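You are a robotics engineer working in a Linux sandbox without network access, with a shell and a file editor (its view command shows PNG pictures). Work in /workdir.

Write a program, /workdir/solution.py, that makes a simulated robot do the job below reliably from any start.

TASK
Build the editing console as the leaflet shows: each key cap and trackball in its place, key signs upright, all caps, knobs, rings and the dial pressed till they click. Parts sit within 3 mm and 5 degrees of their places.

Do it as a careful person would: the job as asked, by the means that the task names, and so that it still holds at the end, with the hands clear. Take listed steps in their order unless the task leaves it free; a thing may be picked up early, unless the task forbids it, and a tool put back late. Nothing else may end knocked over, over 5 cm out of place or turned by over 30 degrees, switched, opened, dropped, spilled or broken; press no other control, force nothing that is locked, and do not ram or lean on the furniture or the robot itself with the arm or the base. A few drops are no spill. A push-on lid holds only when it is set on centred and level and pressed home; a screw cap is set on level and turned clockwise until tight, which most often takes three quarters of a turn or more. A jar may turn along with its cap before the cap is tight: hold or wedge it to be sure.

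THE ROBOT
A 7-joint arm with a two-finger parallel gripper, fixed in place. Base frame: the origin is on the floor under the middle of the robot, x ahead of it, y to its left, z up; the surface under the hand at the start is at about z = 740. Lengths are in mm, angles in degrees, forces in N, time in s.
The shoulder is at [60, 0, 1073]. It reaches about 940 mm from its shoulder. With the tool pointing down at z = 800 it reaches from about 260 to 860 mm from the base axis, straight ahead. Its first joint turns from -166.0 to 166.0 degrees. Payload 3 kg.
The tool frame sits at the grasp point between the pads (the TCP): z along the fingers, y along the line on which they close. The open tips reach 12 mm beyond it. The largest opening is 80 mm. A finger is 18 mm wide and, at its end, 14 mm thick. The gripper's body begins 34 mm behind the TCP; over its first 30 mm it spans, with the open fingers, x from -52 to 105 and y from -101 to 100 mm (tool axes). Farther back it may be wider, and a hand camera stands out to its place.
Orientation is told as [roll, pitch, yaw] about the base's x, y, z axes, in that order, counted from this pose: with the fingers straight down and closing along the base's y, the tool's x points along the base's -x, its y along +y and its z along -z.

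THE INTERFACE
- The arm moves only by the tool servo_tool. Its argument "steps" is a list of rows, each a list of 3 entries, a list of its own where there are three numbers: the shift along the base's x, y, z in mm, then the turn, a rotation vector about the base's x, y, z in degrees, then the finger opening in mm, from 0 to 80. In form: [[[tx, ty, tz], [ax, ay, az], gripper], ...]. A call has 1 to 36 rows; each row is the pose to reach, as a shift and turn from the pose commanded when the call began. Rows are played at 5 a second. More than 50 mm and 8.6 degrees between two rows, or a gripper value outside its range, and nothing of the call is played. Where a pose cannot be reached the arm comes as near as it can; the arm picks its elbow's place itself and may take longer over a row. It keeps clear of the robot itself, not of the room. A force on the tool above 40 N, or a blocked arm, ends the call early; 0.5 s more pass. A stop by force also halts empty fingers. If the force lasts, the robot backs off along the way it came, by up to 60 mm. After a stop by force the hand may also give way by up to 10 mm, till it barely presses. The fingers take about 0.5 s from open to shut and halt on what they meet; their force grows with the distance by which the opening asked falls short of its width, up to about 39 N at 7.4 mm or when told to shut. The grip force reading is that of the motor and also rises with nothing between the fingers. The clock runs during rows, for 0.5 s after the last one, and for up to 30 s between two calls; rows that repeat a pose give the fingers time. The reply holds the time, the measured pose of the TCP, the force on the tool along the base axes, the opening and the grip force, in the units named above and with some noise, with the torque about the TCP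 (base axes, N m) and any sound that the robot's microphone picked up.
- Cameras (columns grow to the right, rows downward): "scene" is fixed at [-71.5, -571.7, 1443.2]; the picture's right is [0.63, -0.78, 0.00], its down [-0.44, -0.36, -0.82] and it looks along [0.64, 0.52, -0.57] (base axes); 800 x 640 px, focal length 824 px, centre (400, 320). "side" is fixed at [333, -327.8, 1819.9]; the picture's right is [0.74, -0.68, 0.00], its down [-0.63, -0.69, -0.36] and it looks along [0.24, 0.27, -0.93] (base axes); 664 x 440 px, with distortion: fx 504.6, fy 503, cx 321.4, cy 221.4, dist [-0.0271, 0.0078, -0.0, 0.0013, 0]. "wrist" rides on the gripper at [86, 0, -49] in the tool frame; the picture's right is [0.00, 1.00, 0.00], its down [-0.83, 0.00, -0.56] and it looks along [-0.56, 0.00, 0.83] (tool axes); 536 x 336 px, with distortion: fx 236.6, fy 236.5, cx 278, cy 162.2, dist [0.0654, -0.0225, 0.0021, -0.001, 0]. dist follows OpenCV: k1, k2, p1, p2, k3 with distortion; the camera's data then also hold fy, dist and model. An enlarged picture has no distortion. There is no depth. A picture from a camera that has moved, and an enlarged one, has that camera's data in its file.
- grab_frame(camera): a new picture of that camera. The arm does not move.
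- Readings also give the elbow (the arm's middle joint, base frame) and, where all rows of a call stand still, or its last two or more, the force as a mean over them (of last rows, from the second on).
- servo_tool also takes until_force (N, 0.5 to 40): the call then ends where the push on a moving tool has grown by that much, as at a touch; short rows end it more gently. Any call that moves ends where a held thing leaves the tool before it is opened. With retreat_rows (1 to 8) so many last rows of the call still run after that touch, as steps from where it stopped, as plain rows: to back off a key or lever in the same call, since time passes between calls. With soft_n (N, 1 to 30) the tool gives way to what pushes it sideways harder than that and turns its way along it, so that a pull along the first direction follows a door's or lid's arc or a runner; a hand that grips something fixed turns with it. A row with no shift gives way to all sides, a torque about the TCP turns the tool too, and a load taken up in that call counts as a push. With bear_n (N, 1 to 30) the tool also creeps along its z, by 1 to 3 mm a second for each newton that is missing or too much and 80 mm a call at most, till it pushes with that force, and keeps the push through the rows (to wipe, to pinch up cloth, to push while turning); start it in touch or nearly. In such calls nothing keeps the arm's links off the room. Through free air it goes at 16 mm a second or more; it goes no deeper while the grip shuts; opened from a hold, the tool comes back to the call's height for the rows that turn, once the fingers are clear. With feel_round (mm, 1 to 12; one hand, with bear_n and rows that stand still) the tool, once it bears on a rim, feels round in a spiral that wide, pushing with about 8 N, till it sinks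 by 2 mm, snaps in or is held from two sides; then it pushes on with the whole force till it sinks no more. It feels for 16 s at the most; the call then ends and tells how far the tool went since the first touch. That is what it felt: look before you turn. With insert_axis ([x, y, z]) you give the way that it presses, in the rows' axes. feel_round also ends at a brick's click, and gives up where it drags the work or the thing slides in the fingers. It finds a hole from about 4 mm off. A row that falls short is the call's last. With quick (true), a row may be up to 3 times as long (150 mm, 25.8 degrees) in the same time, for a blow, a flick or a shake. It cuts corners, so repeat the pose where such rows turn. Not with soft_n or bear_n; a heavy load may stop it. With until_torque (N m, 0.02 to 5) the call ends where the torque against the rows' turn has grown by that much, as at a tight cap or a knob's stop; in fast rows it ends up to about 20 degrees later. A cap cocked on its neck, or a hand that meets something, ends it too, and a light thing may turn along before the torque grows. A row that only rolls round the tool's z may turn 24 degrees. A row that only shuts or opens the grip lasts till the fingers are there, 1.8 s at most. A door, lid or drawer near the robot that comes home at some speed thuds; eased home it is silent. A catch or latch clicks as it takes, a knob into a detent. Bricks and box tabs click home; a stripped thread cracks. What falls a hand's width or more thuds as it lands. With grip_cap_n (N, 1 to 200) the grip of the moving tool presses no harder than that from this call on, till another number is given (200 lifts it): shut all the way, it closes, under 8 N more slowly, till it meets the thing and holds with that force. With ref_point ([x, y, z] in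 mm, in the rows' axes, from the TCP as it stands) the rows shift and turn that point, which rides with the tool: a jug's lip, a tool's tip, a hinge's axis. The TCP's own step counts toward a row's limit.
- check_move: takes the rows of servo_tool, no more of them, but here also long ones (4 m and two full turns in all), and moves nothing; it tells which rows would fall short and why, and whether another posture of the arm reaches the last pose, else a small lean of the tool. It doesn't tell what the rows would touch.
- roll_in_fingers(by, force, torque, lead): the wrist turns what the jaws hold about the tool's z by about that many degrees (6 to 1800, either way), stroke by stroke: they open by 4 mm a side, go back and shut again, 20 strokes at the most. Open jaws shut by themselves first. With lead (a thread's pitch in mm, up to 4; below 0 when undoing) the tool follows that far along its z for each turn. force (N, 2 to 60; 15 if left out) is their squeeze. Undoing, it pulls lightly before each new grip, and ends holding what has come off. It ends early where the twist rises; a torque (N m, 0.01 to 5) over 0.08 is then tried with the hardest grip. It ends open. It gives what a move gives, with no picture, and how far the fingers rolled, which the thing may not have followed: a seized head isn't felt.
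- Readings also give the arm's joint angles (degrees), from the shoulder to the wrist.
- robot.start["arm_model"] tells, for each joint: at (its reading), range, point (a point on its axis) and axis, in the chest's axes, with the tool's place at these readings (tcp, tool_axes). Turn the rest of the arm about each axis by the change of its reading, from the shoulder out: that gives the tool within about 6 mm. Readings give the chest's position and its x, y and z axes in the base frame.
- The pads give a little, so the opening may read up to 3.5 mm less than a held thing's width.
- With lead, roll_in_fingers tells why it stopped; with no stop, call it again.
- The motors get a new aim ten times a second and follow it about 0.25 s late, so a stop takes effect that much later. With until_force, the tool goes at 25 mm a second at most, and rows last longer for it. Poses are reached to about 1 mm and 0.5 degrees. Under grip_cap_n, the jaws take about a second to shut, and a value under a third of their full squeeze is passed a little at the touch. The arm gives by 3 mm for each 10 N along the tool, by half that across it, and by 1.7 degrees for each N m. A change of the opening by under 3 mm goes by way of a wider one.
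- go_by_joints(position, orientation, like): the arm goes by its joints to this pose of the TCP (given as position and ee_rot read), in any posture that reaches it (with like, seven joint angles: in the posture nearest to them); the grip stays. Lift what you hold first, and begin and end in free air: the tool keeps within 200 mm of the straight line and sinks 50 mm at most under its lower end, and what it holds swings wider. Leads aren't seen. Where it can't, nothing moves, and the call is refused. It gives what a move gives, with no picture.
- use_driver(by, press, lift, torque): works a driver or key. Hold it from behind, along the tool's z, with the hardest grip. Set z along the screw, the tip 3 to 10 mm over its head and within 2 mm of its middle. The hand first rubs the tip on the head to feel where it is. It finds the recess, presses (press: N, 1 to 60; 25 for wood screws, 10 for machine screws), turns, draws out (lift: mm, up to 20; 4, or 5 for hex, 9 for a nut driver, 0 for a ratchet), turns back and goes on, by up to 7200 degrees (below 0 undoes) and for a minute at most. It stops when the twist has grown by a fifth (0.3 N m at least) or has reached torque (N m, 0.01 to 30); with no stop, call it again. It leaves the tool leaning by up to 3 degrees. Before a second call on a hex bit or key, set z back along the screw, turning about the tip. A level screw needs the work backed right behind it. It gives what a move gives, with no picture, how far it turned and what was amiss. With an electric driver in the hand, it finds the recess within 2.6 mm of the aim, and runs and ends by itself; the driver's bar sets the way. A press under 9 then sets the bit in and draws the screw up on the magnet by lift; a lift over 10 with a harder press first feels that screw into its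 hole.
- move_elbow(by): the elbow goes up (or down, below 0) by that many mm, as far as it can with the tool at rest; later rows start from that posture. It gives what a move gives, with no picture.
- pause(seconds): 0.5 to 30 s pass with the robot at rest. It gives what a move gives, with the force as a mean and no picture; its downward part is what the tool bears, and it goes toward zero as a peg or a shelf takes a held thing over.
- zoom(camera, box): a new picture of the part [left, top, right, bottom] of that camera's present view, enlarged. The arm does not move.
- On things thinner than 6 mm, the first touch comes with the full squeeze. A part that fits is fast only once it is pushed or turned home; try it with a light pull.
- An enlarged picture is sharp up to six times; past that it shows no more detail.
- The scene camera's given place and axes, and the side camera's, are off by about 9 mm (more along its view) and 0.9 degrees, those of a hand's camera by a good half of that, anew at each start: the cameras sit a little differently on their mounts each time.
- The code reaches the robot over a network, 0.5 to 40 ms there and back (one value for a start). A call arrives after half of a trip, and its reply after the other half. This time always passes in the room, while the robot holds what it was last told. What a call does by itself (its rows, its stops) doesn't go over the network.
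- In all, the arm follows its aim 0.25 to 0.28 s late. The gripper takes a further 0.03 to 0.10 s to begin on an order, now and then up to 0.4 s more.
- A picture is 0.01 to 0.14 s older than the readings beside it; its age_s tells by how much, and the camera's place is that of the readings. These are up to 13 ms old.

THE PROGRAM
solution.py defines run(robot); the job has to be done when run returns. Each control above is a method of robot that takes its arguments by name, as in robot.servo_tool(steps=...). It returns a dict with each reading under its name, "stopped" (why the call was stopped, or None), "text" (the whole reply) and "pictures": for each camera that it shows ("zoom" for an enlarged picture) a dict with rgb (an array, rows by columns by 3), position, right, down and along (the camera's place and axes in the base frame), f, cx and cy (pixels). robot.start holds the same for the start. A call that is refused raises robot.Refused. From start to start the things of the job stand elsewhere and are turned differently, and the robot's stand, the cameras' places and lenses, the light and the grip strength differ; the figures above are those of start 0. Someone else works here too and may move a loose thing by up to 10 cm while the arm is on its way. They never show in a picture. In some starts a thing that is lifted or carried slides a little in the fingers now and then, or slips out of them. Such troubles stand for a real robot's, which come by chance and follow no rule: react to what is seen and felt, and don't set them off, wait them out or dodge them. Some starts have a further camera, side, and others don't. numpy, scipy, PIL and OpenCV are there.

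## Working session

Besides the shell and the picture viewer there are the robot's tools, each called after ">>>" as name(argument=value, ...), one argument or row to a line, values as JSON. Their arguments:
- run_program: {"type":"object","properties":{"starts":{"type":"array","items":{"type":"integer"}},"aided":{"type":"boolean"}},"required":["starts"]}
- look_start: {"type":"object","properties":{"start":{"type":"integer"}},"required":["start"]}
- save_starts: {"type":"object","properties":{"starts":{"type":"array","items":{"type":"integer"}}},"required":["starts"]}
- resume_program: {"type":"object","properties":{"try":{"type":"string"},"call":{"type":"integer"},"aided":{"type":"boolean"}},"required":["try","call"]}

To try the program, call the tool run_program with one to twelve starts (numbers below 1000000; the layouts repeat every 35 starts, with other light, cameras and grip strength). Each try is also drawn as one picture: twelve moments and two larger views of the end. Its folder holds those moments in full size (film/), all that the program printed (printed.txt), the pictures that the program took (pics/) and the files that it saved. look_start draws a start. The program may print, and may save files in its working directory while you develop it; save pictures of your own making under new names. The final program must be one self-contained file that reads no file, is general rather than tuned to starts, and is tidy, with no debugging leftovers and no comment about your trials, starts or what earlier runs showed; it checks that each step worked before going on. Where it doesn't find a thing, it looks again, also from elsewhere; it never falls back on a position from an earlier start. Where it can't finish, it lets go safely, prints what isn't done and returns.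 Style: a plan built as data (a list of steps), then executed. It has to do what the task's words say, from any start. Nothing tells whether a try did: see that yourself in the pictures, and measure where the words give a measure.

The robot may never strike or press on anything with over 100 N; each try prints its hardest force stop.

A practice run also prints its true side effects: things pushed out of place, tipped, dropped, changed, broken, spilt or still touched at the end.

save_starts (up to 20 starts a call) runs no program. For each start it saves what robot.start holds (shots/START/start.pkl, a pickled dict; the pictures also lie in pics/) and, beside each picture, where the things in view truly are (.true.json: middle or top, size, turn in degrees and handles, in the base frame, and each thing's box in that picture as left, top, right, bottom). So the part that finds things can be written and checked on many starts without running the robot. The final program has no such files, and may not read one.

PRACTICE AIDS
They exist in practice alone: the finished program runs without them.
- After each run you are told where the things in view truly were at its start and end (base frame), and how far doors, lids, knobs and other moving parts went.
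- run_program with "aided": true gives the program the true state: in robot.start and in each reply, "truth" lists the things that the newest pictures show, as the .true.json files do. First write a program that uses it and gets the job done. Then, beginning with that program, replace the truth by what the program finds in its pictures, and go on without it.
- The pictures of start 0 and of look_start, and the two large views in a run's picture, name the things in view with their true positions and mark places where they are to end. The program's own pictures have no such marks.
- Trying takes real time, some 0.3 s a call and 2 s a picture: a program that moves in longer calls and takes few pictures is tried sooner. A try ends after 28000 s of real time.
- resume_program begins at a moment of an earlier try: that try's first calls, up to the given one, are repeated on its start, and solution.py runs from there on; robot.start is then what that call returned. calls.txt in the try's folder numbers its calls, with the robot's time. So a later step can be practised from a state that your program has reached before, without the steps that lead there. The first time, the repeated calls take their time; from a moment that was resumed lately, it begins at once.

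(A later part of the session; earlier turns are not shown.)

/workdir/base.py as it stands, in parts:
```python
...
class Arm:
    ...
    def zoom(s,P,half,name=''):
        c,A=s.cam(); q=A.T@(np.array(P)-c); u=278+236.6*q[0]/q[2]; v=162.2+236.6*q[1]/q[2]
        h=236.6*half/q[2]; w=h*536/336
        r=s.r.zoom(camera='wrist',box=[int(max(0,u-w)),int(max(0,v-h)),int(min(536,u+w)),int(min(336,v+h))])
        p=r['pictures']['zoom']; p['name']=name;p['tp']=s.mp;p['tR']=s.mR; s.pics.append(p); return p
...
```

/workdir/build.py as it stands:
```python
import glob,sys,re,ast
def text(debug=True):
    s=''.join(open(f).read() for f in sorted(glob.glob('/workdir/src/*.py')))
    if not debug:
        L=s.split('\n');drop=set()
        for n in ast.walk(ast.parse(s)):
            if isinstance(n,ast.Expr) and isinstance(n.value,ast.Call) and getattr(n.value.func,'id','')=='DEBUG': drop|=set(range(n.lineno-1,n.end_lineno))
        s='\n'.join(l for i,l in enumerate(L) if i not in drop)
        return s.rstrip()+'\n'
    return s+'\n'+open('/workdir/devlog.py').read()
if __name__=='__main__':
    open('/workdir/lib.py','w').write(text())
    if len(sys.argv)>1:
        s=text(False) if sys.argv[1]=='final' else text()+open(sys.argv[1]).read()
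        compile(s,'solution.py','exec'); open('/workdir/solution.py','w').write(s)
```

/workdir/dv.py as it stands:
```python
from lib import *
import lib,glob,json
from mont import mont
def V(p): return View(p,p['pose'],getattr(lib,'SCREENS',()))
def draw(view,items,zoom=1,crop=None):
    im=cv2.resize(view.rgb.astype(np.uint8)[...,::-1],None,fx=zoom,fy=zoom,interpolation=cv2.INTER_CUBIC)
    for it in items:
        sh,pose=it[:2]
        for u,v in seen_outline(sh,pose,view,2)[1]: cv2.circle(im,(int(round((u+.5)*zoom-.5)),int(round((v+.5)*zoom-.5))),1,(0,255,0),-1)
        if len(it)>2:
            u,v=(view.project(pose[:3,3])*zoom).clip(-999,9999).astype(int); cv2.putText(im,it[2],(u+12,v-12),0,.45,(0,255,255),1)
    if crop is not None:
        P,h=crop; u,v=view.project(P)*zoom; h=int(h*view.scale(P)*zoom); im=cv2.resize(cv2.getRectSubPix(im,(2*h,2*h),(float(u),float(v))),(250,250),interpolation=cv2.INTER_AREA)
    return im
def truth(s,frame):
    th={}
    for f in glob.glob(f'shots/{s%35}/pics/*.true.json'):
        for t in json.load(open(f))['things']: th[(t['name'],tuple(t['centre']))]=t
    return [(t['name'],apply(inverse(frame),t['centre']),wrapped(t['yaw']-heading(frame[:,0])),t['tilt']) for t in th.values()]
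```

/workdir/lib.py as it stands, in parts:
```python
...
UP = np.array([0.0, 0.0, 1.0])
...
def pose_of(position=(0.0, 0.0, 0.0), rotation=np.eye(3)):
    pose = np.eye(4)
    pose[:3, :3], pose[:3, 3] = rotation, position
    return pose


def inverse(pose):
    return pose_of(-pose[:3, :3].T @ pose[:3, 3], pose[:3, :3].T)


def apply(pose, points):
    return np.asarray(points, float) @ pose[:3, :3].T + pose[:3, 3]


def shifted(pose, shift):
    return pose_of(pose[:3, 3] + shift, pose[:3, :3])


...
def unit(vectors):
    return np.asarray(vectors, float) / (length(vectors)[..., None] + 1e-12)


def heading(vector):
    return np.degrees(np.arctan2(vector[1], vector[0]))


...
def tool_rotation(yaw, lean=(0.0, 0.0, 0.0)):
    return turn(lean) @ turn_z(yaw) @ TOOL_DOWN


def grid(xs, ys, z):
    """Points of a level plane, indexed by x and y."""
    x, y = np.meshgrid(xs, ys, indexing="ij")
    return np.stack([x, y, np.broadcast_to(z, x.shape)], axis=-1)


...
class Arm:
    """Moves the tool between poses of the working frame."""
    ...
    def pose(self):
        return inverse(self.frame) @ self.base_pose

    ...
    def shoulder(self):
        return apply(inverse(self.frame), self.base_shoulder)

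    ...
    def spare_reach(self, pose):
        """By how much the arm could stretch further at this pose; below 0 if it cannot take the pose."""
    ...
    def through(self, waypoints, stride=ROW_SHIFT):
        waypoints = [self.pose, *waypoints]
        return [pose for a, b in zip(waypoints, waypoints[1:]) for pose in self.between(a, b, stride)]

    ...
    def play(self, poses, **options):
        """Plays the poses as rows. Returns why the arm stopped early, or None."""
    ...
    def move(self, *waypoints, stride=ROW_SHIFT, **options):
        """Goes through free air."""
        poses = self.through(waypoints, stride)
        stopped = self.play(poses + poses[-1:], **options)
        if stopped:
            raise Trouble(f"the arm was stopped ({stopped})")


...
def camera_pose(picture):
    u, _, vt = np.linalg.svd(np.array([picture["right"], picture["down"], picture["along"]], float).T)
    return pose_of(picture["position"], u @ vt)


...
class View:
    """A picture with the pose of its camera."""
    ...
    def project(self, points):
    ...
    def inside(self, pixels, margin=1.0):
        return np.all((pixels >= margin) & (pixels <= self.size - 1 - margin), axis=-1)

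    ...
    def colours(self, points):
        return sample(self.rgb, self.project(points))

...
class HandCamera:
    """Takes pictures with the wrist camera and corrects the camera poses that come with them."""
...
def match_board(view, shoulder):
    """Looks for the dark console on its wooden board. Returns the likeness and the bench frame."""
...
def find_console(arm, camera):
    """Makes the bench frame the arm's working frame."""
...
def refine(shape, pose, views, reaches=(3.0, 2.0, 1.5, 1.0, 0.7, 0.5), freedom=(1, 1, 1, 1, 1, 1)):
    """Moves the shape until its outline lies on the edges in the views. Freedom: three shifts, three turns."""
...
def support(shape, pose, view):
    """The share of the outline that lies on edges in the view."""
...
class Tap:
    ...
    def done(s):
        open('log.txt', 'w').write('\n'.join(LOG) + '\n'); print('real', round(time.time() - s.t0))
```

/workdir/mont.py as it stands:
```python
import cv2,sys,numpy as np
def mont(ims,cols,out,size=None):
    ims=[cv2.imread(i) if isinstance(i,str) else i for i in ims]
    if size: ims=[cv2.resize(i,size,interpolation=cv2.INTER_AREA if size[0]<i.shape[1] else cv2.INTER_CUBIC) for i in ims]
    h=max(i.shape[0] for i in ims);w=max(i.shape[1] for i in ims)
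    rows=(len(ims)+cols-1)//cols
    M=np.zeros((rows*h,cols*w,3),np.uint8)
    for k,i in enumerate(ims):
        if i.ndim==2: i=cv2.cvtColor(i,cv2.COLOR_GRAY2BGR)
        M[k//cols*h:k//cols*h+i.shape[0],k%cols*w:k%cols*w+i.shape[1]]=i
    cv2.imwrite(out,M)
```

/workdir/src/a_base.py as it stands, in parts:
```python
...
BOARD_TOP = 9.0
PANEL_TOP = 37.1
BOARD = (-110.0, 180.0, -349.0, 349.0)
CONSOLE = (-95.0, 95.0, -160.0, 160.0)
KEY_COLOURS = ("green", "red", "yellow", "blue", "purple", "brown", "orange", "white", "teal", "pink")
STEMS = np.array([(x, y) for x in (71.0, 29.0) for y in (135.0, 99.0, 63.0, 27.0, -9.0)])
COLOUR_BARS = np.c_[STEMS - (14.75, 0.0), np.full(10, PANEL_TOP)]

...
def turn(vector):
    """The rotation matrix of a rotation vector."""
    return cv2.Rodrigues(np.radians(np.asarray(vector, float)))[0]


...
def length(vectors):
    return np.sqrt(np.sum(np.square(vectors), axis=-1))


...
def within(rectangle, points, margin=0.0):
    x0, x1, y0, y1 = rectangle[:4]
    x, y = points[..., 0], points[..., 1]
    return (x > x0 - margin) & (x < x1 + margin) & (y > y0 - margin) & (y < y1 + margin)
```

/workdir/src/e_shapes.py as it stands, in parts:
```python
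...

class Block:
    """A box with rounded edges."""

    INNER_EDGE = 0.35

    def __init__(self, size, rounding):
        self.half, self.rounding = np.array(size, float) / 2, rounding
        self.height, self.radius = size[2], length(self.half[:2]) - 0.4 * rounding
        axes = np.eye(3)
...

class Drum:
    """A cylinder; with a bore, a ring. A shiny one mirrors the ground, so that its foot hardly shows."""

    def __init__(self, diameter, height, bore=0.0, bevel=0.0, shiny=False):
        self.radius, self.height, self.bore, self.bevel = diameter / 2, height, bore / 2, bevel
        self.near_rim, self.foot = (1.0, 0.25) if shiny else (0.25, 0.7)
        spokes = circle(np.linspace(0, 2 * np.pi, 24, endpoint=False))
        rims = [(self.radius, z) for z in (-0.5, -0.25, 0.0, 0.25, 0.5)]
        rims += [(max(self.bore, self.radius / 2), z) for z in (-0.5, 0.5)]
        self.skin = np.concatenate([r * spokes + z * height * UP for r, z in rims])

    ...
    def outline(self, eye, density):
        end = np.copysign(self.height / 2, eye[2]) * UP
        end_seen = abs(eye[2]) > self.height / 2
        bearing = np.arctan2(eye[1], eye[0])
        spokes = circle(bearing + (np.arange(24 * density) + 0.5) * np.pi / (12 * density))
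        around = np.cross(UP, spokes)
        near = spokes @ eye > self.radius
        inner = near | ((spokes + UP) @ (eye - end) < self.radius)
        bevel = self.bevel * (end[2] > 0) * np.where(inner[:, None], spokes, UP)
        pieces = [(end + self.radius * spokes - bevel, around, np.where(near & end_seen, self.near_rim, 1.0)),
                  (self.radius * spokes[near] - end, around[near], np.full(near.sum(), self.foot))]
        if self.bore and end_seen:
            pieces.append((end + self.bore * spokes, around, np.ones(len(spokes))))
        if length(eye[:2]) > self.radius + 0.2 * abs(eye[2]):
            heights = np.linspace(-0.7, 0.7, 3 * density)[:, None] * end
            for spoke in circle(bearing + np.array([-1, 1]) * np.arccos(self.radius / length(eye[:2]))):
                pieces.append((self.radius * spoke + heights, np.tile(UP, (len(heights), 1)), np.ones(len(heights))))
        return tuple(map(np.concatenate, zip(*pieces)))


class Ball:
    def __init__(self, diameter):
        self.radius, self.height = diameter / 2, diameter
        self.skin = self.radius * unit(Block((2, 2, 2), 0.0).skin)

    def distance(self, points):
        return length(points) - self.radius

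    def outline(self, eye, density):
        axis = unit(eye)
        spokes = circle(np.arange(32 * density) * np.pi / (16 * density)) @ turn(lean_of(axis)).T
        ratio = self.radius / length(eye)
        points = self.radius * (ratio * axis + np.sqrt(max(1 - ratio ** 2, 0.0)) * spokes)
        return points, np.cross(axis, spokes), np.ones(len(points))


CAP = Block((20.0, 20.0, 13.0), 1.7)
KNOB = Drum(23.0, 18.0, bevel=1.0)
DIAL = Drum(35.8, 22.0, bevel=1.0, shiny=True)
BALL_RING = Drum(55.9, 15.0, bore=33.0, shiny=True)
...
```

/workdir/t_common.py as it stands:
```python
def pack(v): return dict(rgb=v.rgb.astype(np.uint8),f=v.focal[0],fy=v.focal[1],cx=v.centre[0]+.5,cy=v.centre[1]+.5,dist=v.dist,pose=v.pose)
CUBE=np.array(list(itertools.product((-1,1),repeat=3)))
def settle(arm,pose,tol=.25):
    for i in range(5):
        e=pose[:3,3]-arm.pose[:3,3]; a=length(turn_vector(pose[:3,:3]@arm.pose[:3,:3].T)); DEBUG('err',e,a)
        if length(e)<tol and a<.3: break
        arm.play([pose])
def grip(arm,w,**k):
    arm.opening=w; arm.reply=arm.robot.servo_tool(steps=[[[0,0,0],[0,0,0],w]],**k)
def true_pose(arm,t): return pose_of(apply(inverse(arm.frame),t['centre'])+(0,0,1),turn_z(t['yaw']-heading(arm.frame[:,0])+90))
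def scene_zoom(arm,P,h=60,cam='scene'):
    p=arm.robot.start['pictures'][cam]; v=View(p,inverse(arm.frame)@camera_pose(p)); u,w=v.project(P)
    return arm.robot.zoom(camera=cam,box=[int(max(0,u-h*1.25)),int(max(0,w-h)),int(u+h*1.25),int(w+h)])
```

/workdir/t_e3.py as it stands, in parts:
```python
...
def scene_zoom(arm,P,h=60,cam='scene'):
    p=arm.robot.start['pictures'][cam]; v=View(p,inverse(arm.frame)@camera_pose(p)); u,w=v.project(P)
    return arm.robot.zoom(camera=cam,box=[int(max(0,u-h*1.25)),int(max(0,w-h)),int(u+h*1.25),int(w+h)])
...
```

```bash
cd /workdir && grep -vE '> (servo|check)' runs/013_start0/log.txt | cut -c1-700; grep until runs/013_start0/log.txt | head -2 | cut -c1-500;  python3 - <<'E'
from mont import *
import glob
f=sorted(glob.glob('runs/013_start0/pics/*zoom.png'))
mont(f,4,'v/a.png',(380,304))
E
```

```text
[2] wrap {'stopped': None, 'text': 'would fall short: row 23, 24, 25, 26, 27, 28, 29, 30, 31, 32, 33 (row 23: joint 7 at its end (1 is at the shoulder); short by 0.0 mm and 94.0 degrees; another posture of the arm reaches the last pose)', 'would fall short': 'row 23, 24, 25, 26, 27, 28, 29, 30, 31, 32, 33 (row 23: joint 7 at its end (1 is at the shoulder); short by 0.0 mm and 94.0 degrees; another posture of the arm reaches the last pose)', 'truth': [{'name': 'black trackball', 'centre': [674.0, -368.0, 757.0], 'size': [34.0, 34.0, 34.0], 'yaw': 80.0, 'tilt': 0, 'foot_top_z': [740.0, 774.0]}, {'name': 'grey trackball', 'centre': [439.0, -234.0, 757.0], 'size': [34.0, 34.0, 34.0], 'yaw': 13.0
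[3] wrap2 {'stopped': None, 'text': 'would fall short: row 12, 13, 14, 15, 16, 17, 18, 19, 20, 21, 22 (row 12: joint 2, 7 at its end (1 is at the shoulder); short by 0.0 mm and 85.0 degrees; another posture of the arm reaches the last pose)', 'would fall short': 'row 12, 13, 14, 15, 16, 17, 18, 19, 20, 21, 22 (row 12: joint 2, 7 at its end (1 is at the shoulder); short by 0.0 mm and 85.0 degrees; another posture of the arm reaches the last pose)', 'truth': [{'name': 'black trackball', 'centre': [674.0, -368.0, 757.0], 'size': [34.0, 34.0, 34.0], 'yaw': 80.0, 'tilt': 0, 'foot_top_z': [740.0, 774.0]}, {'name': 'grey trackball', 'centre': [439.0, -234.0, 757.0], 'size': [34.0, 34.0, 34.0], 'yaw
[4] far {'stopped': None, 'text': 'would fall short: row 11 (row 11: the arm is stretched; short by 47.0 mm and 8.0 degrees; no clear posture reaches the last pose from here)', 'would fall short': 'row 11 (row 11: the arm is stretched; short by 47.0 mm and 8.0 degrees; no clear posture reaches the last pose from here)', 'truth': [{'name': 'black trackball', 'centre': [674.0, -368.0, 757.0], 'size': [34.0, 34.0, 34.0], 'yaw': 80.0, 'tilt': 0, 'foot_top_z': [740.0, 774.0]}, {'name': 'grey trackball', 'centre': [439.0, -234.0, 757.0], 'size': [34.0, 34.0, 34.0], 'yaw': 13.0, 'tilt': 0, 'foot_top_z': [740.0, 774.0]}, {'name': 'white trackball', 'centre': [672.0, -279.0, 766.0], 'size': [34.0, 34
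[5] inward {'stopped': None, 'text': 'every row is in reach', 'every row is in reach': '', 'truth': [{'name': 'black trackball', 'centre': [674.0, -368.0, 757.0], 'size': [34.0, 34.0, 34.0], 'yaw': 80.0, 'tilt': 0, 'foot_top_z': [740.0, 774.0]}, {'name': 'grey trackball', 'centre': [439.0, -234.0, 757.0], 'size': [34.0, 34.0, 34.0], 'yaw': 13.0, 'tilt': 0, 'foot_top_z': [740.0, 774.0]}, {'name': 'white trackball', 'centre': [672.0, -279.0, 766.0], 'size': [34.0, 34.0, 34.0], 'yaw': -29.0, 'tilt': 0, 'foot_top_z': [749.0, 783.0]}, {'name': 'green key cap', 'centre': [605.0, 306.0, 755.0], 'size': [20.0, 20.0, 13.0], 'yaw': 106.0, 'tilt': 0, 'foot_top_z': [749.0, 762.0]}, {'name': 'red key cap
[6] go {'stopped': None, 'text': 'every row is in reach', 'every row is in reach': '', 'truth': [{'name': 'black trackball', 'centre': [674.0, -368.0, 757.0], 'size': [34.0, 34.0, 34.0], 'yaw': 80.0, 'tilt': 0, 'foot_top_z': [740.0, 774.0]}, {'name': 'grey trackball', 'centre': [439.0, -234.0, 757.0], 'size': [34.0, 34.0, 34.0], 'yaw': 13.0, 'tilt': 0, 'foot_top_z': [740.0, 774.0]}, {'name': 'white trackball', 'centre': [672.0, -279.0, 766.0], 'size': [34.0, 34.0, 34.0], 'yaw': -29.0, 'tilt': 0, 'foot_top_z': [749.0, 783.0]}, {'name': 'green key cap', 'centre': [605.0, 306.0, 755.0], 'size': [20.0, 20.0, 13.0], 'yaw': 106.0, 'tilt': 0, 'foot_top_z': [749.0, 762.0]}, {'name': 'red key cap', '
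[9] touch 90 (-60, 0, 0) [-220.93  -60.38   22.  ] (array([-59.9 ,  -0.07,   0.  ]), np.float64(89.83047551310351)) [0.03, 0.0, -0.01] [0.0, 0.5, 1.3] [4.3, 27.9, 11.0, 146.7, -74.0, 66.3, -4.6]
[12] go {'stopped': None, 'text': 'every row is in reach', 'every row is in reach': '', 'truth': [{'name': 'black trackball', 'centre': [674.0, -368.0, 757.0], 'size': [34.0, 34.0, 34.0], 'yaw': 80.0, 'tilt': 0, 'foot_top_z': [740.0, 774.0]}, {'name': 'grey trackball', 'centre': [439.0, -234.0, 757.0], 'size': [34.0, 34.0, 34.0], 'yaw': 13.0, 'tilt': 0, 'foot_top_z': [740.0, 774.0]}, {'name': 'white trackball', 'centre': [672.0, -279.0, 766.0], 'size': [34.0, 34.0, 34.0], 'yaw': -29.0, 'tilt': 0, 'foot_top_z': [749.0, 783.0]}, {'name': 'green key cap', 'centre': [605.0, 306.0, 755.0], 'size': [20.0, 20.0, 13.0], 'yaw': 106.0, 'tilt': 0, 'foot_top_z': [749.0, 762.0]}, {'name': 'red key cap', 
[14] touch 90 (-68, 0, 0) [-220.53  -59.98   31.1 ] (array([-68.2 ,   0.23,   0.  ]), np.float64(89.76770506048658)) [0.01, 0.0, 0.03] [-0.1, 0.0, 0.7] [8.1, 30.9, 11.1, 144.0, -71.3, 75.3, -3.6]
[17] go {'stopped': None, 'text': 'every row is in reach', 'every row is in reach': '', 'truth': [{'name': 'black trackball', 'centre': [674.0, -368.0, 757.0], 'size': [34.0, 34.0, 34.0], 'yaw': 80.0, 'tilt': 0, 'foot_top_z': [740.0, 774.0]}, {'name': 'grey trackball', 'centre': [439.0, -234.0, 757.0], 'size': [34.0, 34.0, 34.0], 'yaw': 13.0, 'tilt': 0, 'foot_top_z': [740.0, 774.0]}, {'name': 'white trackball', 'centre': [672.0, -279.0, 766.0], 'size': [34.0, 34.0, 34.0], 'yaw': -29.0, 'tilt': 0, 'foot_top_z': [749.0, 783.0]}, {'name': 'green key cap', 'centre': [605.0, 306.0, 755.0], 'size': [20.0, 20.0, 13.0], 'yaw': 106.0, 'tilt': 0, 'foot_top_z': [749.0, 762.0]}, {'name': 'red key cap', 
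[19] touch 90 (25, 0, 0) [-220.13  -59.18   14.5 ] (array([25.  , -0.16,  0.  ]), np.float64(90.05566103736501)) [0.03, 0.0, 0.02] [0.0, 0.9, 0.8] [-66.4, 27.6, 46.3, 159.0, 18.1, 11.3, -130.0]
[22] go {'stopped': None, 'text': 'every row is in reach', 'every row is in reach': '', 'truth': [{'name': 'black trackball', 'centre': [674.0, -368.0, 757.0], 'size': [34.0, 34.0, 34.0], 'yaw': 80.0, 'tilt': 0, 'foot_top_z': [740.0, 774.0]}, {'name': 'grey trackball', 'centre': [439.0, -234.0, 757.0], 'size': [34.0, 34.0, 34.0], 'yaw': 13.0, 'tilt': 0, 'foot_top_z': [740.0, 774.0]}, {'name': 'white trackball', 'centre': [672.0, -279.0, 766.0], 'size': [34.0, 34.0, 34.0], 'yaw': -29.0, 'tilt': 0, 'foot_top_z': [749.0, 783.0]}, {'name': 'green key cap', 'centre': [605.0, 306.0, 755.0], 'size': [20.0, 20.0, 13.0], 'yaw': 106.0, 'tilt': 0, 'foot_top_z': [749.0, 762.0]}, {'name': 'red key cap', 
[24] touch 90 (35, 0, 0) [-219.63  -60.88   14.6 ] (array([34.9 ,  0.32,  0.  ]), np.float64(90.09430210219605)) [0.0, -0.02, 0.0] [-0.8, -0.6, 2.2] [-75.4, 32.8, 49.2, 155.7, 18.4, 20.0, -135.7]
[27] go {'stopped': None, 'text': 'every row is in reach', 'every row is in reach': '', 'truth': [{'name': 'black trackball', 'centre': [674.0, -368.0, 757.0], 'size': [34.0, 34.0, 34.0], 'yaw': 80.0, 'tilt': 0, 'foot_top_z': [740.0, 774.0]}, {'name': 'grey trackball', 'centre': [439.0, -234.0, 757.0], 'size': [34.0, 34.0, 34.0], 'yaw': 13.0, 'tilt': 0, 'foot_top_z': [740.0, 774.0]}, {'name': 'white trackball', 'centre': [672.0, -279.0, 766.0], 'size': [34.0, 34.0, 34.0], 'yaw': -29.0, 'tilt': 0, 'foot_top_z': [749.0, 783.0]}, {'name': 'green key cap', 'centre': [605.0, 306.0, 755.0], 'size': [20.0, 20.0, 13.0], 'yaw': 106.0, 'tilt': 0, 'foot_top_z': [749.0, 762.0]}, {'name': 'red key cap', 
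[29] touch 0 (22, 0, 0) [-219.73  -59.98   20.1 ] (array([22.3 , -0.04,  0.  ]), np.float64(-0.09999998870709871)) [0.01, 0.0, 0.01] [-0.1, 0.5, 0.5] [-55.7, 22.2, 41.3, 158.7, 33.7, 12.6, -49.0]
[32] go {'stopped': None, 'text': 'every row is in reach', 'every row is in reach': '', 'truth': [{'name': 'black trackball', 'centre': [674.0, -368.0, 757.0], 'size': [34.0, 34.0, 34.0], 'yaw': 80.0, 'tilt': 0, 'foot_top_z': [740.0, 774.0]}, {'name': 'grey trackball', 'centre': [439.0, -234.0, 757.0], 'size': [34.0, 34.0, 34.0], 'yaw': 13.0, 'tilt': 0, 'foot_top_z': [740.0, 774.0]}, {'name': 'white trackball', 'centre': [672.0, -279.0, 766.0], 'size': [34.0, 34.0, 34.0], 'yaw': -29.0, 'tilt': 0, 'foot_top_z': [749.0, 783.0]}, {'name': 'green key cap', 'centre': [605.0, 306.0, 755.0], 'size': [20.0, 20.0, 13.0], 'yaw': 106.0, 'tilt': 0, 'foot_top_z': [749.0, 762.0]}, {'name': 'red key cap', 
[34] touch 0 (32, 0, 0) [-220.23  -61.38   22.8 ] (array([32.,  0.,  0.]), np.float64(1.6429300398769993e-08)) [-0.05, 0.06, 0.0] [-1.2, -0.4, 3.1] [-62.2, 24.1, 42.7, 155.7, 38.4, 22.5, -58.0]
[37] go {'stopped': None, 'text': 'every row is in reach', 'every row is in reach': '', 'truth': [{'name': 'black trackball', 'centre': [674.0, -368.0, 757.0], 'size': [34.0, 34.0, 34.0], 'yaw': 80.0, 'tilt': 0, 'foot_top_z': [740.0, 774.0]}, {'name': 'grey trackball', 'centre': [439.0, -234.0, 757.0], 'size': [34.0, 34.0, 34.0], 'yaw': 13.0, 'tilt': 0, 'foot_top_z': [740.0, 774.0]}, {'name': 'white trackball', 'centre': [672.0, -279.0, 766.0], 'size': [34.0, 34.0, 34.0], 'yaw': -29.0, 'tilt': 0, 'foot_top_z': [749.0, 783.0]}, {'name': 'green key cap', 'centre': [605.0, 306.0, 755.0], 'size': [20.0, 20.0, 13.0], 'yaw': 106.0, 'tilt': 0, 'foot_top_z': [749.0, 762.0]}, {'name': 'red key cap', 
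[39] touch 0 (-32, 0, 0) [-220.33  -59.08   23.  ] (array([-32.1 ,   0.21,   0.  ]), np.float64(0.1863071763881474)) [0.0, -0.01, 0.04] [-0.2, -0.3, 1.2] [13.1, 17.4, -12.6, 154.6, -73.3, 29.7, 72.1]
[42] go {'stopped': None, 'text': 'would fall short: row 22 (row 22: joint 2, 5 at its end (1 is at the shoulder); short by 2.0 mm and 8.0 degrees; no clear posture reaches the last pose from here; it does with the tool turned by [10.0, 0.0, 11.0] degrees about the base axes)', 'would fall short': 'row 22 (row 22: joint 2, 5 at its end (1 is at the shoulder); short by 2.0 mm and 8.0 degrees; no clear posture reaches the last pose from here; it does with the tool turned by [10.0, 0.0, 11.0] degrees about the base axes)', 'truth': [{'name': 'black trackball', 'centre': [674.0, -368.0, 757.0], 'size': [34.0, 34.0, 34.0], 'yaw': 80.0, 'tilt': 0, 'foot_top_z': [740.0, 774.0]}, {'name': 'grey trac
[44] touch 180 (0, -50, 0) [-160.73  -62.18   54.4 ] (array([ -0.28, -47.17,   0.  ]), np.float64(173.40203672764954)) [-0.02, -0.04, 0.02] [-0.7, 0.5, -0.2] [-128.9, 98.7, 51.0, 160.0, -163.8, 50.2, -124.1]
[9]    > servo_tool 26 [  0.   -0.2 -51.2] {'until_force': 3} t 14.00 [394.3, -40.3, 762.5] [-0.4, 59.9, 89.6] F [0.0, 0.5, 1.3] w 19.80 0.10 stopped in row 21: the force on the tool changed by as much as was asked; the commanded pose now lies on the row's line, as far along as the tool got {'stopped in row 21': "the force on the tool changed by as much as was asked; the commanded pose now lies on the row's line, as far along as the tool got"}
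[14]    > servo_tool 27 [ -0.4   0.8 -52.8] {'until_force': 3} t 19.80 [394.7, -39.9, 771.6] [-0.1, 68.2, 89.7] F [-0.1, 0.0, 0.7] w 19.80 0.10 stopped in row 17: the force on the tool changed by as much as was asked; the commanded pose now lies on the row's line, as far along as the tool got {'stopped in row 17': "the force on the tool changed by as much as was asked; the commanded pose now lies on the row's line, as far along as the tool got"}
```

View /workdir/v/a.png

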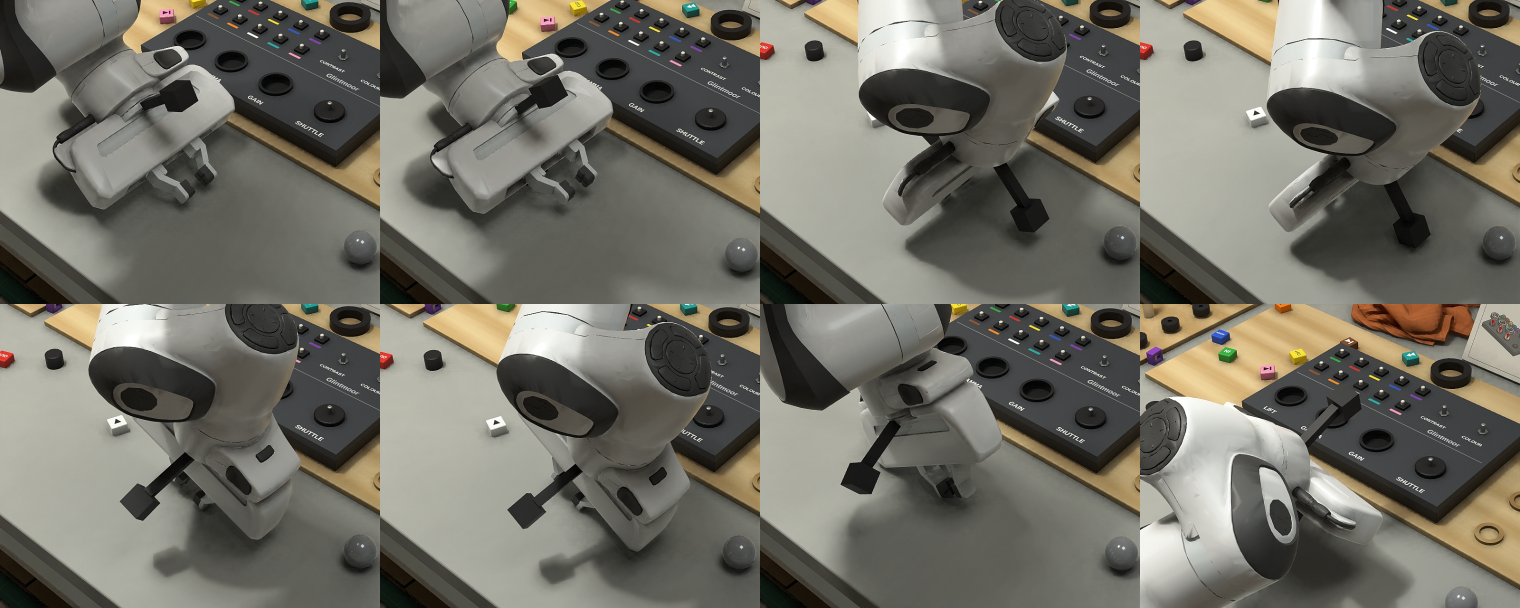

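```bash
cd /workdir
cat t_common.py > t_e3.py; cat >> t_e3.py <<'E'
def run(robot):
    robot=Tap(robot); out={}
    try:
        arm=Arm(robot); cam=HandCamera(arm); find_console(arm,cam)
        arm.opening=0; print(arm.shoulder)
        for P in ((215,110),(215,160),(215,210),(250,130),(250,190),(250,250),(250,290),(240,440),(240,480)):
            d=unit(np.r_[np.array(P)-arm.shoulder[:2],0]); a=0
            while arm.spare_reach(p:=pose_of((*P,20),tool_rotation(heading(d),a*np.cross(d,UP))))<5 and a<30: a+=5
            if a>=30: print(P,'far'); continue
            top=shifted(p,(0,0,165)); arm.move(shifted(p,(0,0,200)),top)
            s=arm.play(arm.through([shifted(p,(0,0,10 if P[1]<400 else 60))],5),until_force=2.5)
            print('touch',P,a,arm.pose[:3,3],s and s[:50])
            scene_zoom(arm,arm.pose[:3,3]+(0,0,30),100)
            arm.move(shifted(p,(0,0,200)))
    finally:
        robot.done()
E
python3 build.py t_e3.py; python3 - <<'E'
from dv import *
import os
F={}
for s in range(35):
    st=pickle.load(open(f'shots/{s}/start.pkl','rb'))
    sh=np.add(st["chest position"], st["arm_model"]["point"][0]); T=pose_of((0,0,740))
    p=st['pictures']['scene']; l,f=match_board(View(p,inverse(T)@camera_pose(p)),sh); F[s]=(T@f,sh)
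    print(s,round(float(l),2),apply(inverse(T@f),sh).round()[:2],end='; ')
pickle.dump(F,open('frames.pkl','wb'))
E
```

```text
0 0.42 [-546.  -24.]; 1 0.46 [-528.   66.]; 2 0.48 [-552.    6.]; 3 0.46 [-624.  144.]; 4 0.49 [-564.   30.]; 5 0.46 [-564. -120.]; 6 0.47 [-654.   42.]; 7 0.44 [-638. -134.]; 8 0.49 [-576.   48.]; 9 0.45 [-552.   66.]; 10 0.49 [-612.    0.]; 11 0.43 [-599. -231.]; 12 0.42 [-540.   48.]; 13 0.42 [-632.   -7.]; 14 0.48 [-558.  -30.]; 15 0.45 [-540.  150.]; 16 0.47 [-558.   90.]; 17 0.44 [-558.   30.]; 18 0.47 [-546. -108.]; 19 0.49 [-540.  132.]; 20 0.45 [-534.   96.]; 21 0.45 [-606.   24.]; 22 0.45 [-642.   36.]; 23 0.29 [-534.   96.]; 24 0.49 [-552.  126.]; 25 0.46 [-606.   78.]; 26 0.46 [-666.    6.]; 27 0.46 [-552.   30.]; 28 0.46 [-594.  114.]; 29 0.44 [-564.   66.]; 30 0.44 [-558.   24.]; 31 0.47 [-638.   74.]; 32 0.39 [-582.    0.]; 33 0.45 [-639.  100.]; 34 0.43 [-609. -121.]; 
```

>>> run_program(
  starts=[15],
  aided=true,
)

```text
start 15: the program ran to its end; ended at 111 s after 52 calls; force stops 0; side effects: none; picture: runs/014_start15/film.png
truly, at the start (base frame, mm): black trackball middle [695.0, -504.0, 757.0], turned -41.0 degrees; grey trackball middle [454.0, -318.0, 757.0], turned -112.0 degrees; white trackball middle [466.0, -101.0, 757.0], turned -96.0 degrees; green key cap middle [599.0, 58.0, 755.0], turned -99.0 degrees; red key cap middle [451.0, 188.0, 746.0], turned -13.0 degrees; yellow key cap middle [488.0, 92.0, 750.0], turned 153.0 degrees; blue key cap middle [689.0, 84.0, 755.0], turned -165.0 degrees; purple key cap middle [915.0, 224.0, 746.0], turned -121.0 degrees; brown key cap middle [439.0, 86.0, 746.0], turned 102.0 degrees; orange key cap middle [589.0, 209.0,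 755.0], turned 53.0 degrees; white key cap middle [785.0, -58.0, 755.0], turned -150.0 degrees; teal key cap middle [755.0, 5.0, 755.0], turned 66.0 degrees; pink key cap middle [456.0, 31.0, 746.0], turned 119.0 degrees; silver ball ring middle [376.0, -320.0, 747.0], turned 1.0 degrees; silver ball ring middle [579.0, -493.0, 754.0], turned -87.0 degrees; silver ball ring middle [741.0, -395.0, 756.0], turned -76.0 degrees
truly, at the end (base frame, mm): black trackball middle [695.0, -504.0, 757.0], turned -41.0 degrees; grey trackball middle [454.0, -318.0, 757.0], turned -112.0 degrees; white trackball middle [466.0, -101.0, 757.0], turned -96.0 degrees; green key cap middle [599.0, 58.0, 755.0], turned -99.0 degrees; red key cap middle [451.0, 188.0, 746.0], turned -13.0 degrees; yellow key cap middle [488.0, 92.0, 750.0], turned 153.0 degrees; blue key cap middle [689.0, 84.0, 755.0], turned -165.0 degrees; purple key cap middle [915.0, 224.0, 746.0], turned -121.0 degrees; brown key cap middle [439.0, 86.0, 746.0], turned 102.0 degrees; orange key cap middle [589.0, 209.0, 755.0], turned 53.0 degrees; white key cap middle [785.0, -58.0, 755.0], turned -150.0 degrees; teal key cap middle [755.0, 5.0, 755.0], turned 66.0 degrees; pink key cap middle [456.0, 31.0, 746.0], turned 119.0 degrees; silver ball ring middle [376.0, -320.0, 747.0], turned 1.0 degrees; silver ball ring middle [579.0, -493.0, 754.0], turned -87.0 degrees; silver ball ring middle [741.0, -395.0, 756.0], turned -76.0 degrees
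[-555.18  130.47  332.97]
touch (215, 110) 0 [213.31 110.84  30.17] None
touch (215, 160) 0 [215.03 159.64  32.17] None
touch (215, 210) 0 [214.15 210.44  31.37] None
touch (250, 130) 10 [249.42 131.52  31.47] None
touch (250, 190) 10 [251.74 189.52  39.07] stopped in row 31: the force on the tool changed b
touch (250, 250) 10 [250.07 250.02  30.27] None
touch (250, 290) 15 [252.59 291.52  31.17] None
touch (240, 440) 25 [242.55 438.33  80.77] None
(240, 480) far
real 434
```

```bash
cd /workdir && python3 - <<'E'
from mont import *
import glob
f=sorted(glob.glob('runs/014_start15/pics/*zoom.png'))[-8:]
mont(f,4,'v/a.png',(380,304))
E
```

```text
(no output)
```

View /workdir/v/a.png

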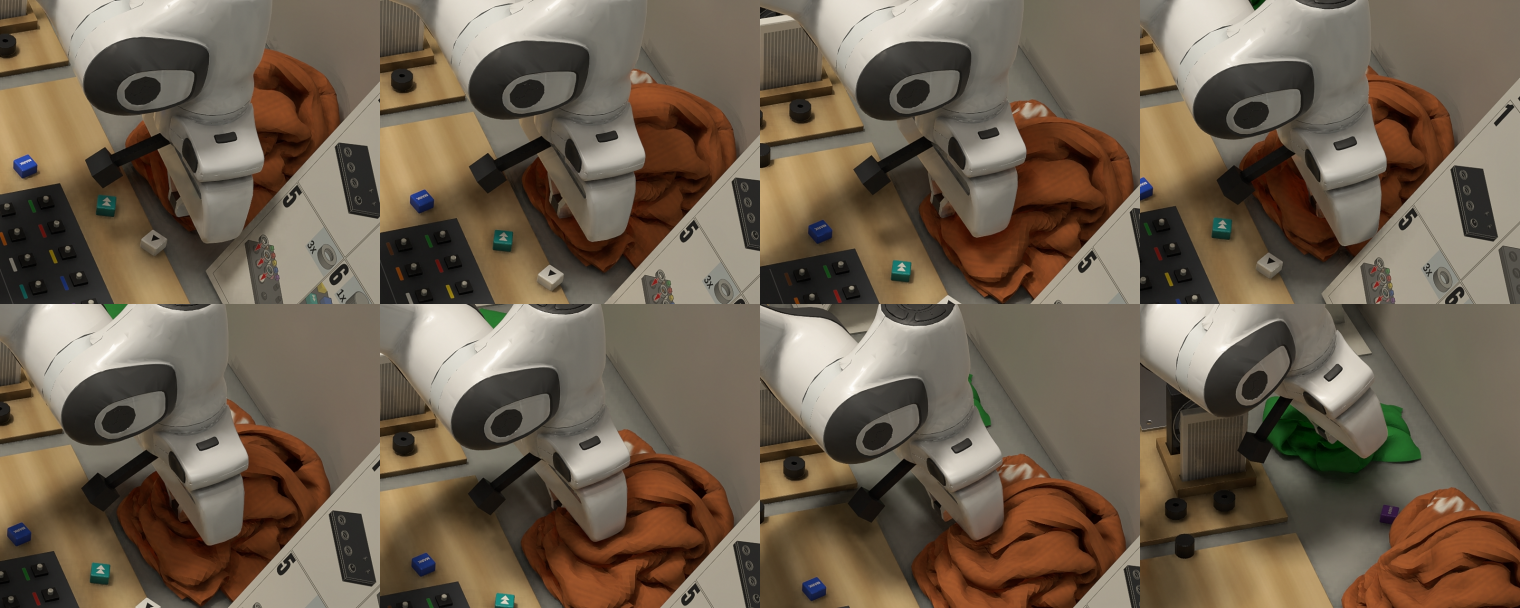

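```bash
cd /workdir && python3 - <<'E'
from dv import *
d=pickle.load(open('runs/009_start0/meas.pkl','rb'))
vs=[V(p) for p in d['env']]
xs=np.arange(170,440,1.5);ys=np.arange(20,620,1.5);zs=np.arange(0,150,2.)
S=[];C=[]
for z in zs:
    G=grid(xs,ys,z); N=[];W=[];cs=[]
    for v in vs:
        px=v.project(G); w=(v.inside(px,3)&(px[...,1]<245)).astype(np.float32); c=v.colours(G); I=np.log(c+8); I=I-cv2.GaussianBlur(I,(0,0),5); I/=np.sqrt(cv2.GaussianBlur((I**2).sum(-1),(0,0),5)+.002)[...,None]
        N.append(I*w[...,None]);W.append(w);cs.append(c*w[...,None])
    n=sum(W); S.append(cv2.GaussianBlur(((sum(N)**2).sum(-1)-sum((a**2).sum(-1) for a in N))/np.maximum(n*(n-1),6),(0,0),5)); C.append(sum(cs)/np.maximum(n,1)[...,None])
S=np.array(S);k=S.argmax(0);H=zs[k]; C=np.take_along_axis(np.array(C),k[None,...,None],0)[0]
r,g,b=np.moveaxis(C,-1,0); m=((r>1.7*g)&(r>2.4*b))|((g>1.5*r)&(g>1.5*b))
print('    ',ys[::14].astype(int)[2:])
for i in range(0,len(xs),12): print(int(xs[i]),'',np.array2string(np.where(m,H,-1)[i,::14].astype(int)[2:],formatter={'int':lambda x:'%3d'%x if x>=0 else '  .'}))
E
```

```text
     [ 62  83 104 125 146 167 188 209 230 251 272 293 314 335 356 377 398 419 440 461 482 503 524 545 566 587 608]
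170  [  .   .   .   .   .   .   .   .   .   .   .   .   .   .   .   .   .   .   .   .   .   .   .   .   .   .   .]
188  [  .   .   .   .   .   .   .   .   .   .   .   .   .   .   .   .   .   .   .   .   .  62   .   .  82   .   .]
206  [  .   .   .   .  24  42  48  38   0   .   .   .   .   .   .   .   .   . 130  72   .  22   .   .   .   .   .]
224  [  .   .   4  46  50  56  56  56  36   .   .   .   .   .   .   .   .   .   .  68   .  54  36  56  50   4   .]
242  [  .  22  46  52  48  26  60  62  52 124   .   .   .   .   .   .   .   .  68  66  22  80  72 118  42   .  16]
260  [  .  32  46   .  86  42  74  52 118  42   .   .   .   .   .   .   .   .  62  64  24   .  64   .  74   .   .]
278  [ 14   .   .  58 108  82  40  96  94   .  80   .   .   .   .   .   .   .   0   .   .   .   .   .  72  38   .]
296  [  .  26   .   6  74 130  38  56  94 100  78  50  20   .   .   .   .   .  18  62  72  86  82   .   .   .   .]
314  [  .   .  26  54   0 128  50 134  42  96   .  50  22   .   .   .   .   .   .  12  44   .  76   .   .  52   .]
332  [  .   .  14  46  18 122 132   .   .   0  92  70  52   .   .   .   .   .   .  30  42   .   .   .  44  50   .]
350  [  .   .   .   .  14 120 128   . 104   .   .  10  56   .   .   .   .   .   .   2  36  36   .   .  30   .   .]
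368  [  .   .   .  32   . 100   .   .  98   .  28   0   .   .   .   .   .   .   .   2   .   .  14  24   4   4  16]
386  [  .   .   .   .   .   .  56  66   2   0  26  26   .   .   .   .   .   .   .   .   .   .  12   .   2   0   2]
404  [  .   .   .   6   .   .  54  52   .   .   2   .   .   .   .   .   .   .   .   .   .   .   .   .   .   .   .]
422  [  .   .   .   .   .   .  50  46   .  44   .   .   .   .   .   .   .   .   .   .   .   .   .   .   .   .   .]
```

```bash
cd /workdir
cat > src/g_bench.py <<'E'
# ---------------------------------------------------------------- the bench

@dataclass(eq=False)
class Thing:
    shape: object
    pose: np.ndarray
    name: str = ""
    support: float = 0.0  # how well the pictures bear it out
    examined: bool = False  # seen from close by
    fitted: bool = False

    @property
    def place(self):
        return self.pose[:3, 3]

    @property
    def skin(self):
        return apply(self.pose, self.shape.skin)

    def distance(self, points):
        return self.shape.distance((points - self.place) @ self.pose[:3, :3])


def slab(x0, x1, y0, y1, top):
    return Thing(Block((x1 - x0, y1 - y0, 2 * top), 0.0), pose_of(((x0 + x1) / 2, (y0 + y1) / 2, 0.0)))


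def peg(x, y, diameter, top, bore=0.0):
    return Thing(Drum(diameter, 2 * top, bore), pose_of((x, y, 0.0)))


FLOORS = ((*BOARD, BOARD_TOP), (*NEXT_BOARD, BOARD_TOP), (*CONSOLE, PANEL_TOP))
TALL_THINGS = (
    slab(*CONSOLE, PANEL_TOP),
    slab(-80.0, 8.0, 470.0, 540.0, 98.0),  # the neighbour's posts
    slab(60.0, 155.0, 463.0, 550.0, 122.0),  # the neighbour's filter and fan
    slab(-110.0, 440.0, 580.0, 1100.0, 230.0),  # the rest of the neighbour's work
    slab(435.0, 600.0, -900.0, 1100.0, 1000.0),  # the wall
    Thing(Block((100.0, 430.0, 310.0), 0.0), pose_of((328.0, -182.0, 108.0), turn((0.0, 29.7, 0.0)))))  # the leaflet
FIXED_THINGS = (
    *TALL_THINGS, slab(*BOARD, BOARD_TOP), slab(*NEXT_BOARD, BOARD_TOP),
    slab(55.0, 162.0, 439.0, 560.0, 27.0),  # the filter's stand
    *(peg(x, 415.0, 26.0, 23.0) for x in (-71.0, -11.0, 50.0, 110.0)),  # the neighbour's nuts
    *(peg(x, -215.0, 33.0, 12.0, bore=24.0) for x in (-70.0, 0.0, 70.0)),  # wooden rests on the board
    Thing(Ball(210.0), pose_of((320.0, 192.0, 5.0))), Thing(Ball(150.0), pose_of((290.0, 505.0, 0.0))),  # rags
    *(slab(x - 7.5, x + 7.5, y - 7.5, y + 7.5, 40.7) for x, y in STEMS), *(peg(*at, 5.6, 46.3) for at in STEMS),
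    *(peg(*at, 6.0, 50.0) for at in KNOB_SHAFTS), *(peg(*at, 42.7, 41.0, bore=35.3) for at in SOCKETS),
    peg(*JOG_SHAFT, 36.2, 42.0), peg(*JOG_SHAFT, 6.0, 53.0))
SCREENS = [(thing.pose, thing.shape.half) for thing in TALL_THINGS]


def floor_height(points):
    return np.max([within(floor, points) * floor[4] for floor in FLOORS], axis=0)


def clearance(points, things, limit=15.0):
    """The least distance from the points to the table and the things, up to a limit."""
    least = min(points[:, 2].min(), limit)
    middle = points.mean(axis=0)
    spread = length(points - middle).max()
    for thing in things:
        if length(thing.place - middle) < spread + thing.shape.span + max(least, 0.0):
            least = min(least, thing.distance(points).min())
    return least


E
python3 - <<'E'
import re
p='/workdir/src/a_base.py'; s=open(p).read()
s=s.replace('''CONSOLE = (''','''NEXT_BOARD = (-110.0, 180.0, 381.0, 1100.0)
CONSOLE = (''')
s=s.replace('''COLOUR_BARS =''','''KNOB_SHAFTS = ((50.0, -60.0), (50.0, -120.0))
SOCKETS = ((-48.0, 117.0), (-48.0, 43.0), (-48.0, -31.0))
JOG_SHAFT = (-48.0, -114.0)
COLOUR_BARS =''')
open(p,'w').write(s)
p='/workdir/src/e_shapes.py'; s=open(p).read()
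s=s.replace('''class Block:''','''class Shape:
    """A solid round its own origin, with a height, a radius and a skin of points."""

    @cached_property
    def span(self):
        return length(self.skin).max()


class Block(Shape):''').replace('class Drum:','class Drum(Shape):').replace('class Ball:','class Ball(Shape):')
s=s.replace('Drum(23.0, 18.0, bevel=1.0)','Drum(23.0, 18.0)').replace('Drum(35.8, 22.0, bevel=1.0, shiny=True)','Drum(35.8, 22.0, shiny=True)')
s=s.replace('bore=0.0, bevel=0.0, shiny','bore=0.0, shiny').replace('self.bore, self.bevel = diameter / 2, height, bore / 2, bevel','self.bore = diameter / 2, height, bore / 2')
s=s.replace('''        inner = near | ((spokes + UP) @ (eye - end) < self.radius)
        bevel = self.bevel * (end[2] > 0) * np.where(inner[:, None], spokes, UP)
''','').replace('spokes - bevel,','spokes,')
open(p,'w').write(s)
E
python3 build.py; python3 - <<'E'
from dv import *
d=pickle.load(open('runs/007_start26/survey.pkl','rb'))
T=d['tiles']
mont([T[x,y][0]['rgb'][::-1,::-1,::-1] for x in (175,0,-175) for y in (280,0,-280)],3,'v/a.png')
d=pickle.load(open('runs/007_start0/survey.pkl','rb'))
vs=[View(p,p['pose']) for p in d['tiles'][0,-280]]
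for x in (-70,0,70):
  best=[]
  for D,B in ((32,24),(34,26),(36,28),(34,24),(32,22),(36,26)):
    sh=Drum(D,3,B); p=refine(sh,pose_of((x,-215,10.5)),vs,(5,4,3,2,1,1),(1,1,1,0,0,0)); best.append((support(sh,p,vs[0])+support(sh,p,vs[1]),D,B,p[:3,3]))
  print(max(best))
E
```

```text
(1.4017003628549771, 32, 22, array([ -70.23, -215.26,   12.29]))
(1.3699110737178146, 32, 22, array([  -0.22, -215.21,   12.11]))
(1.357026521416827, 32, 22, array([  69.85, -215.18,   11.75]))
```

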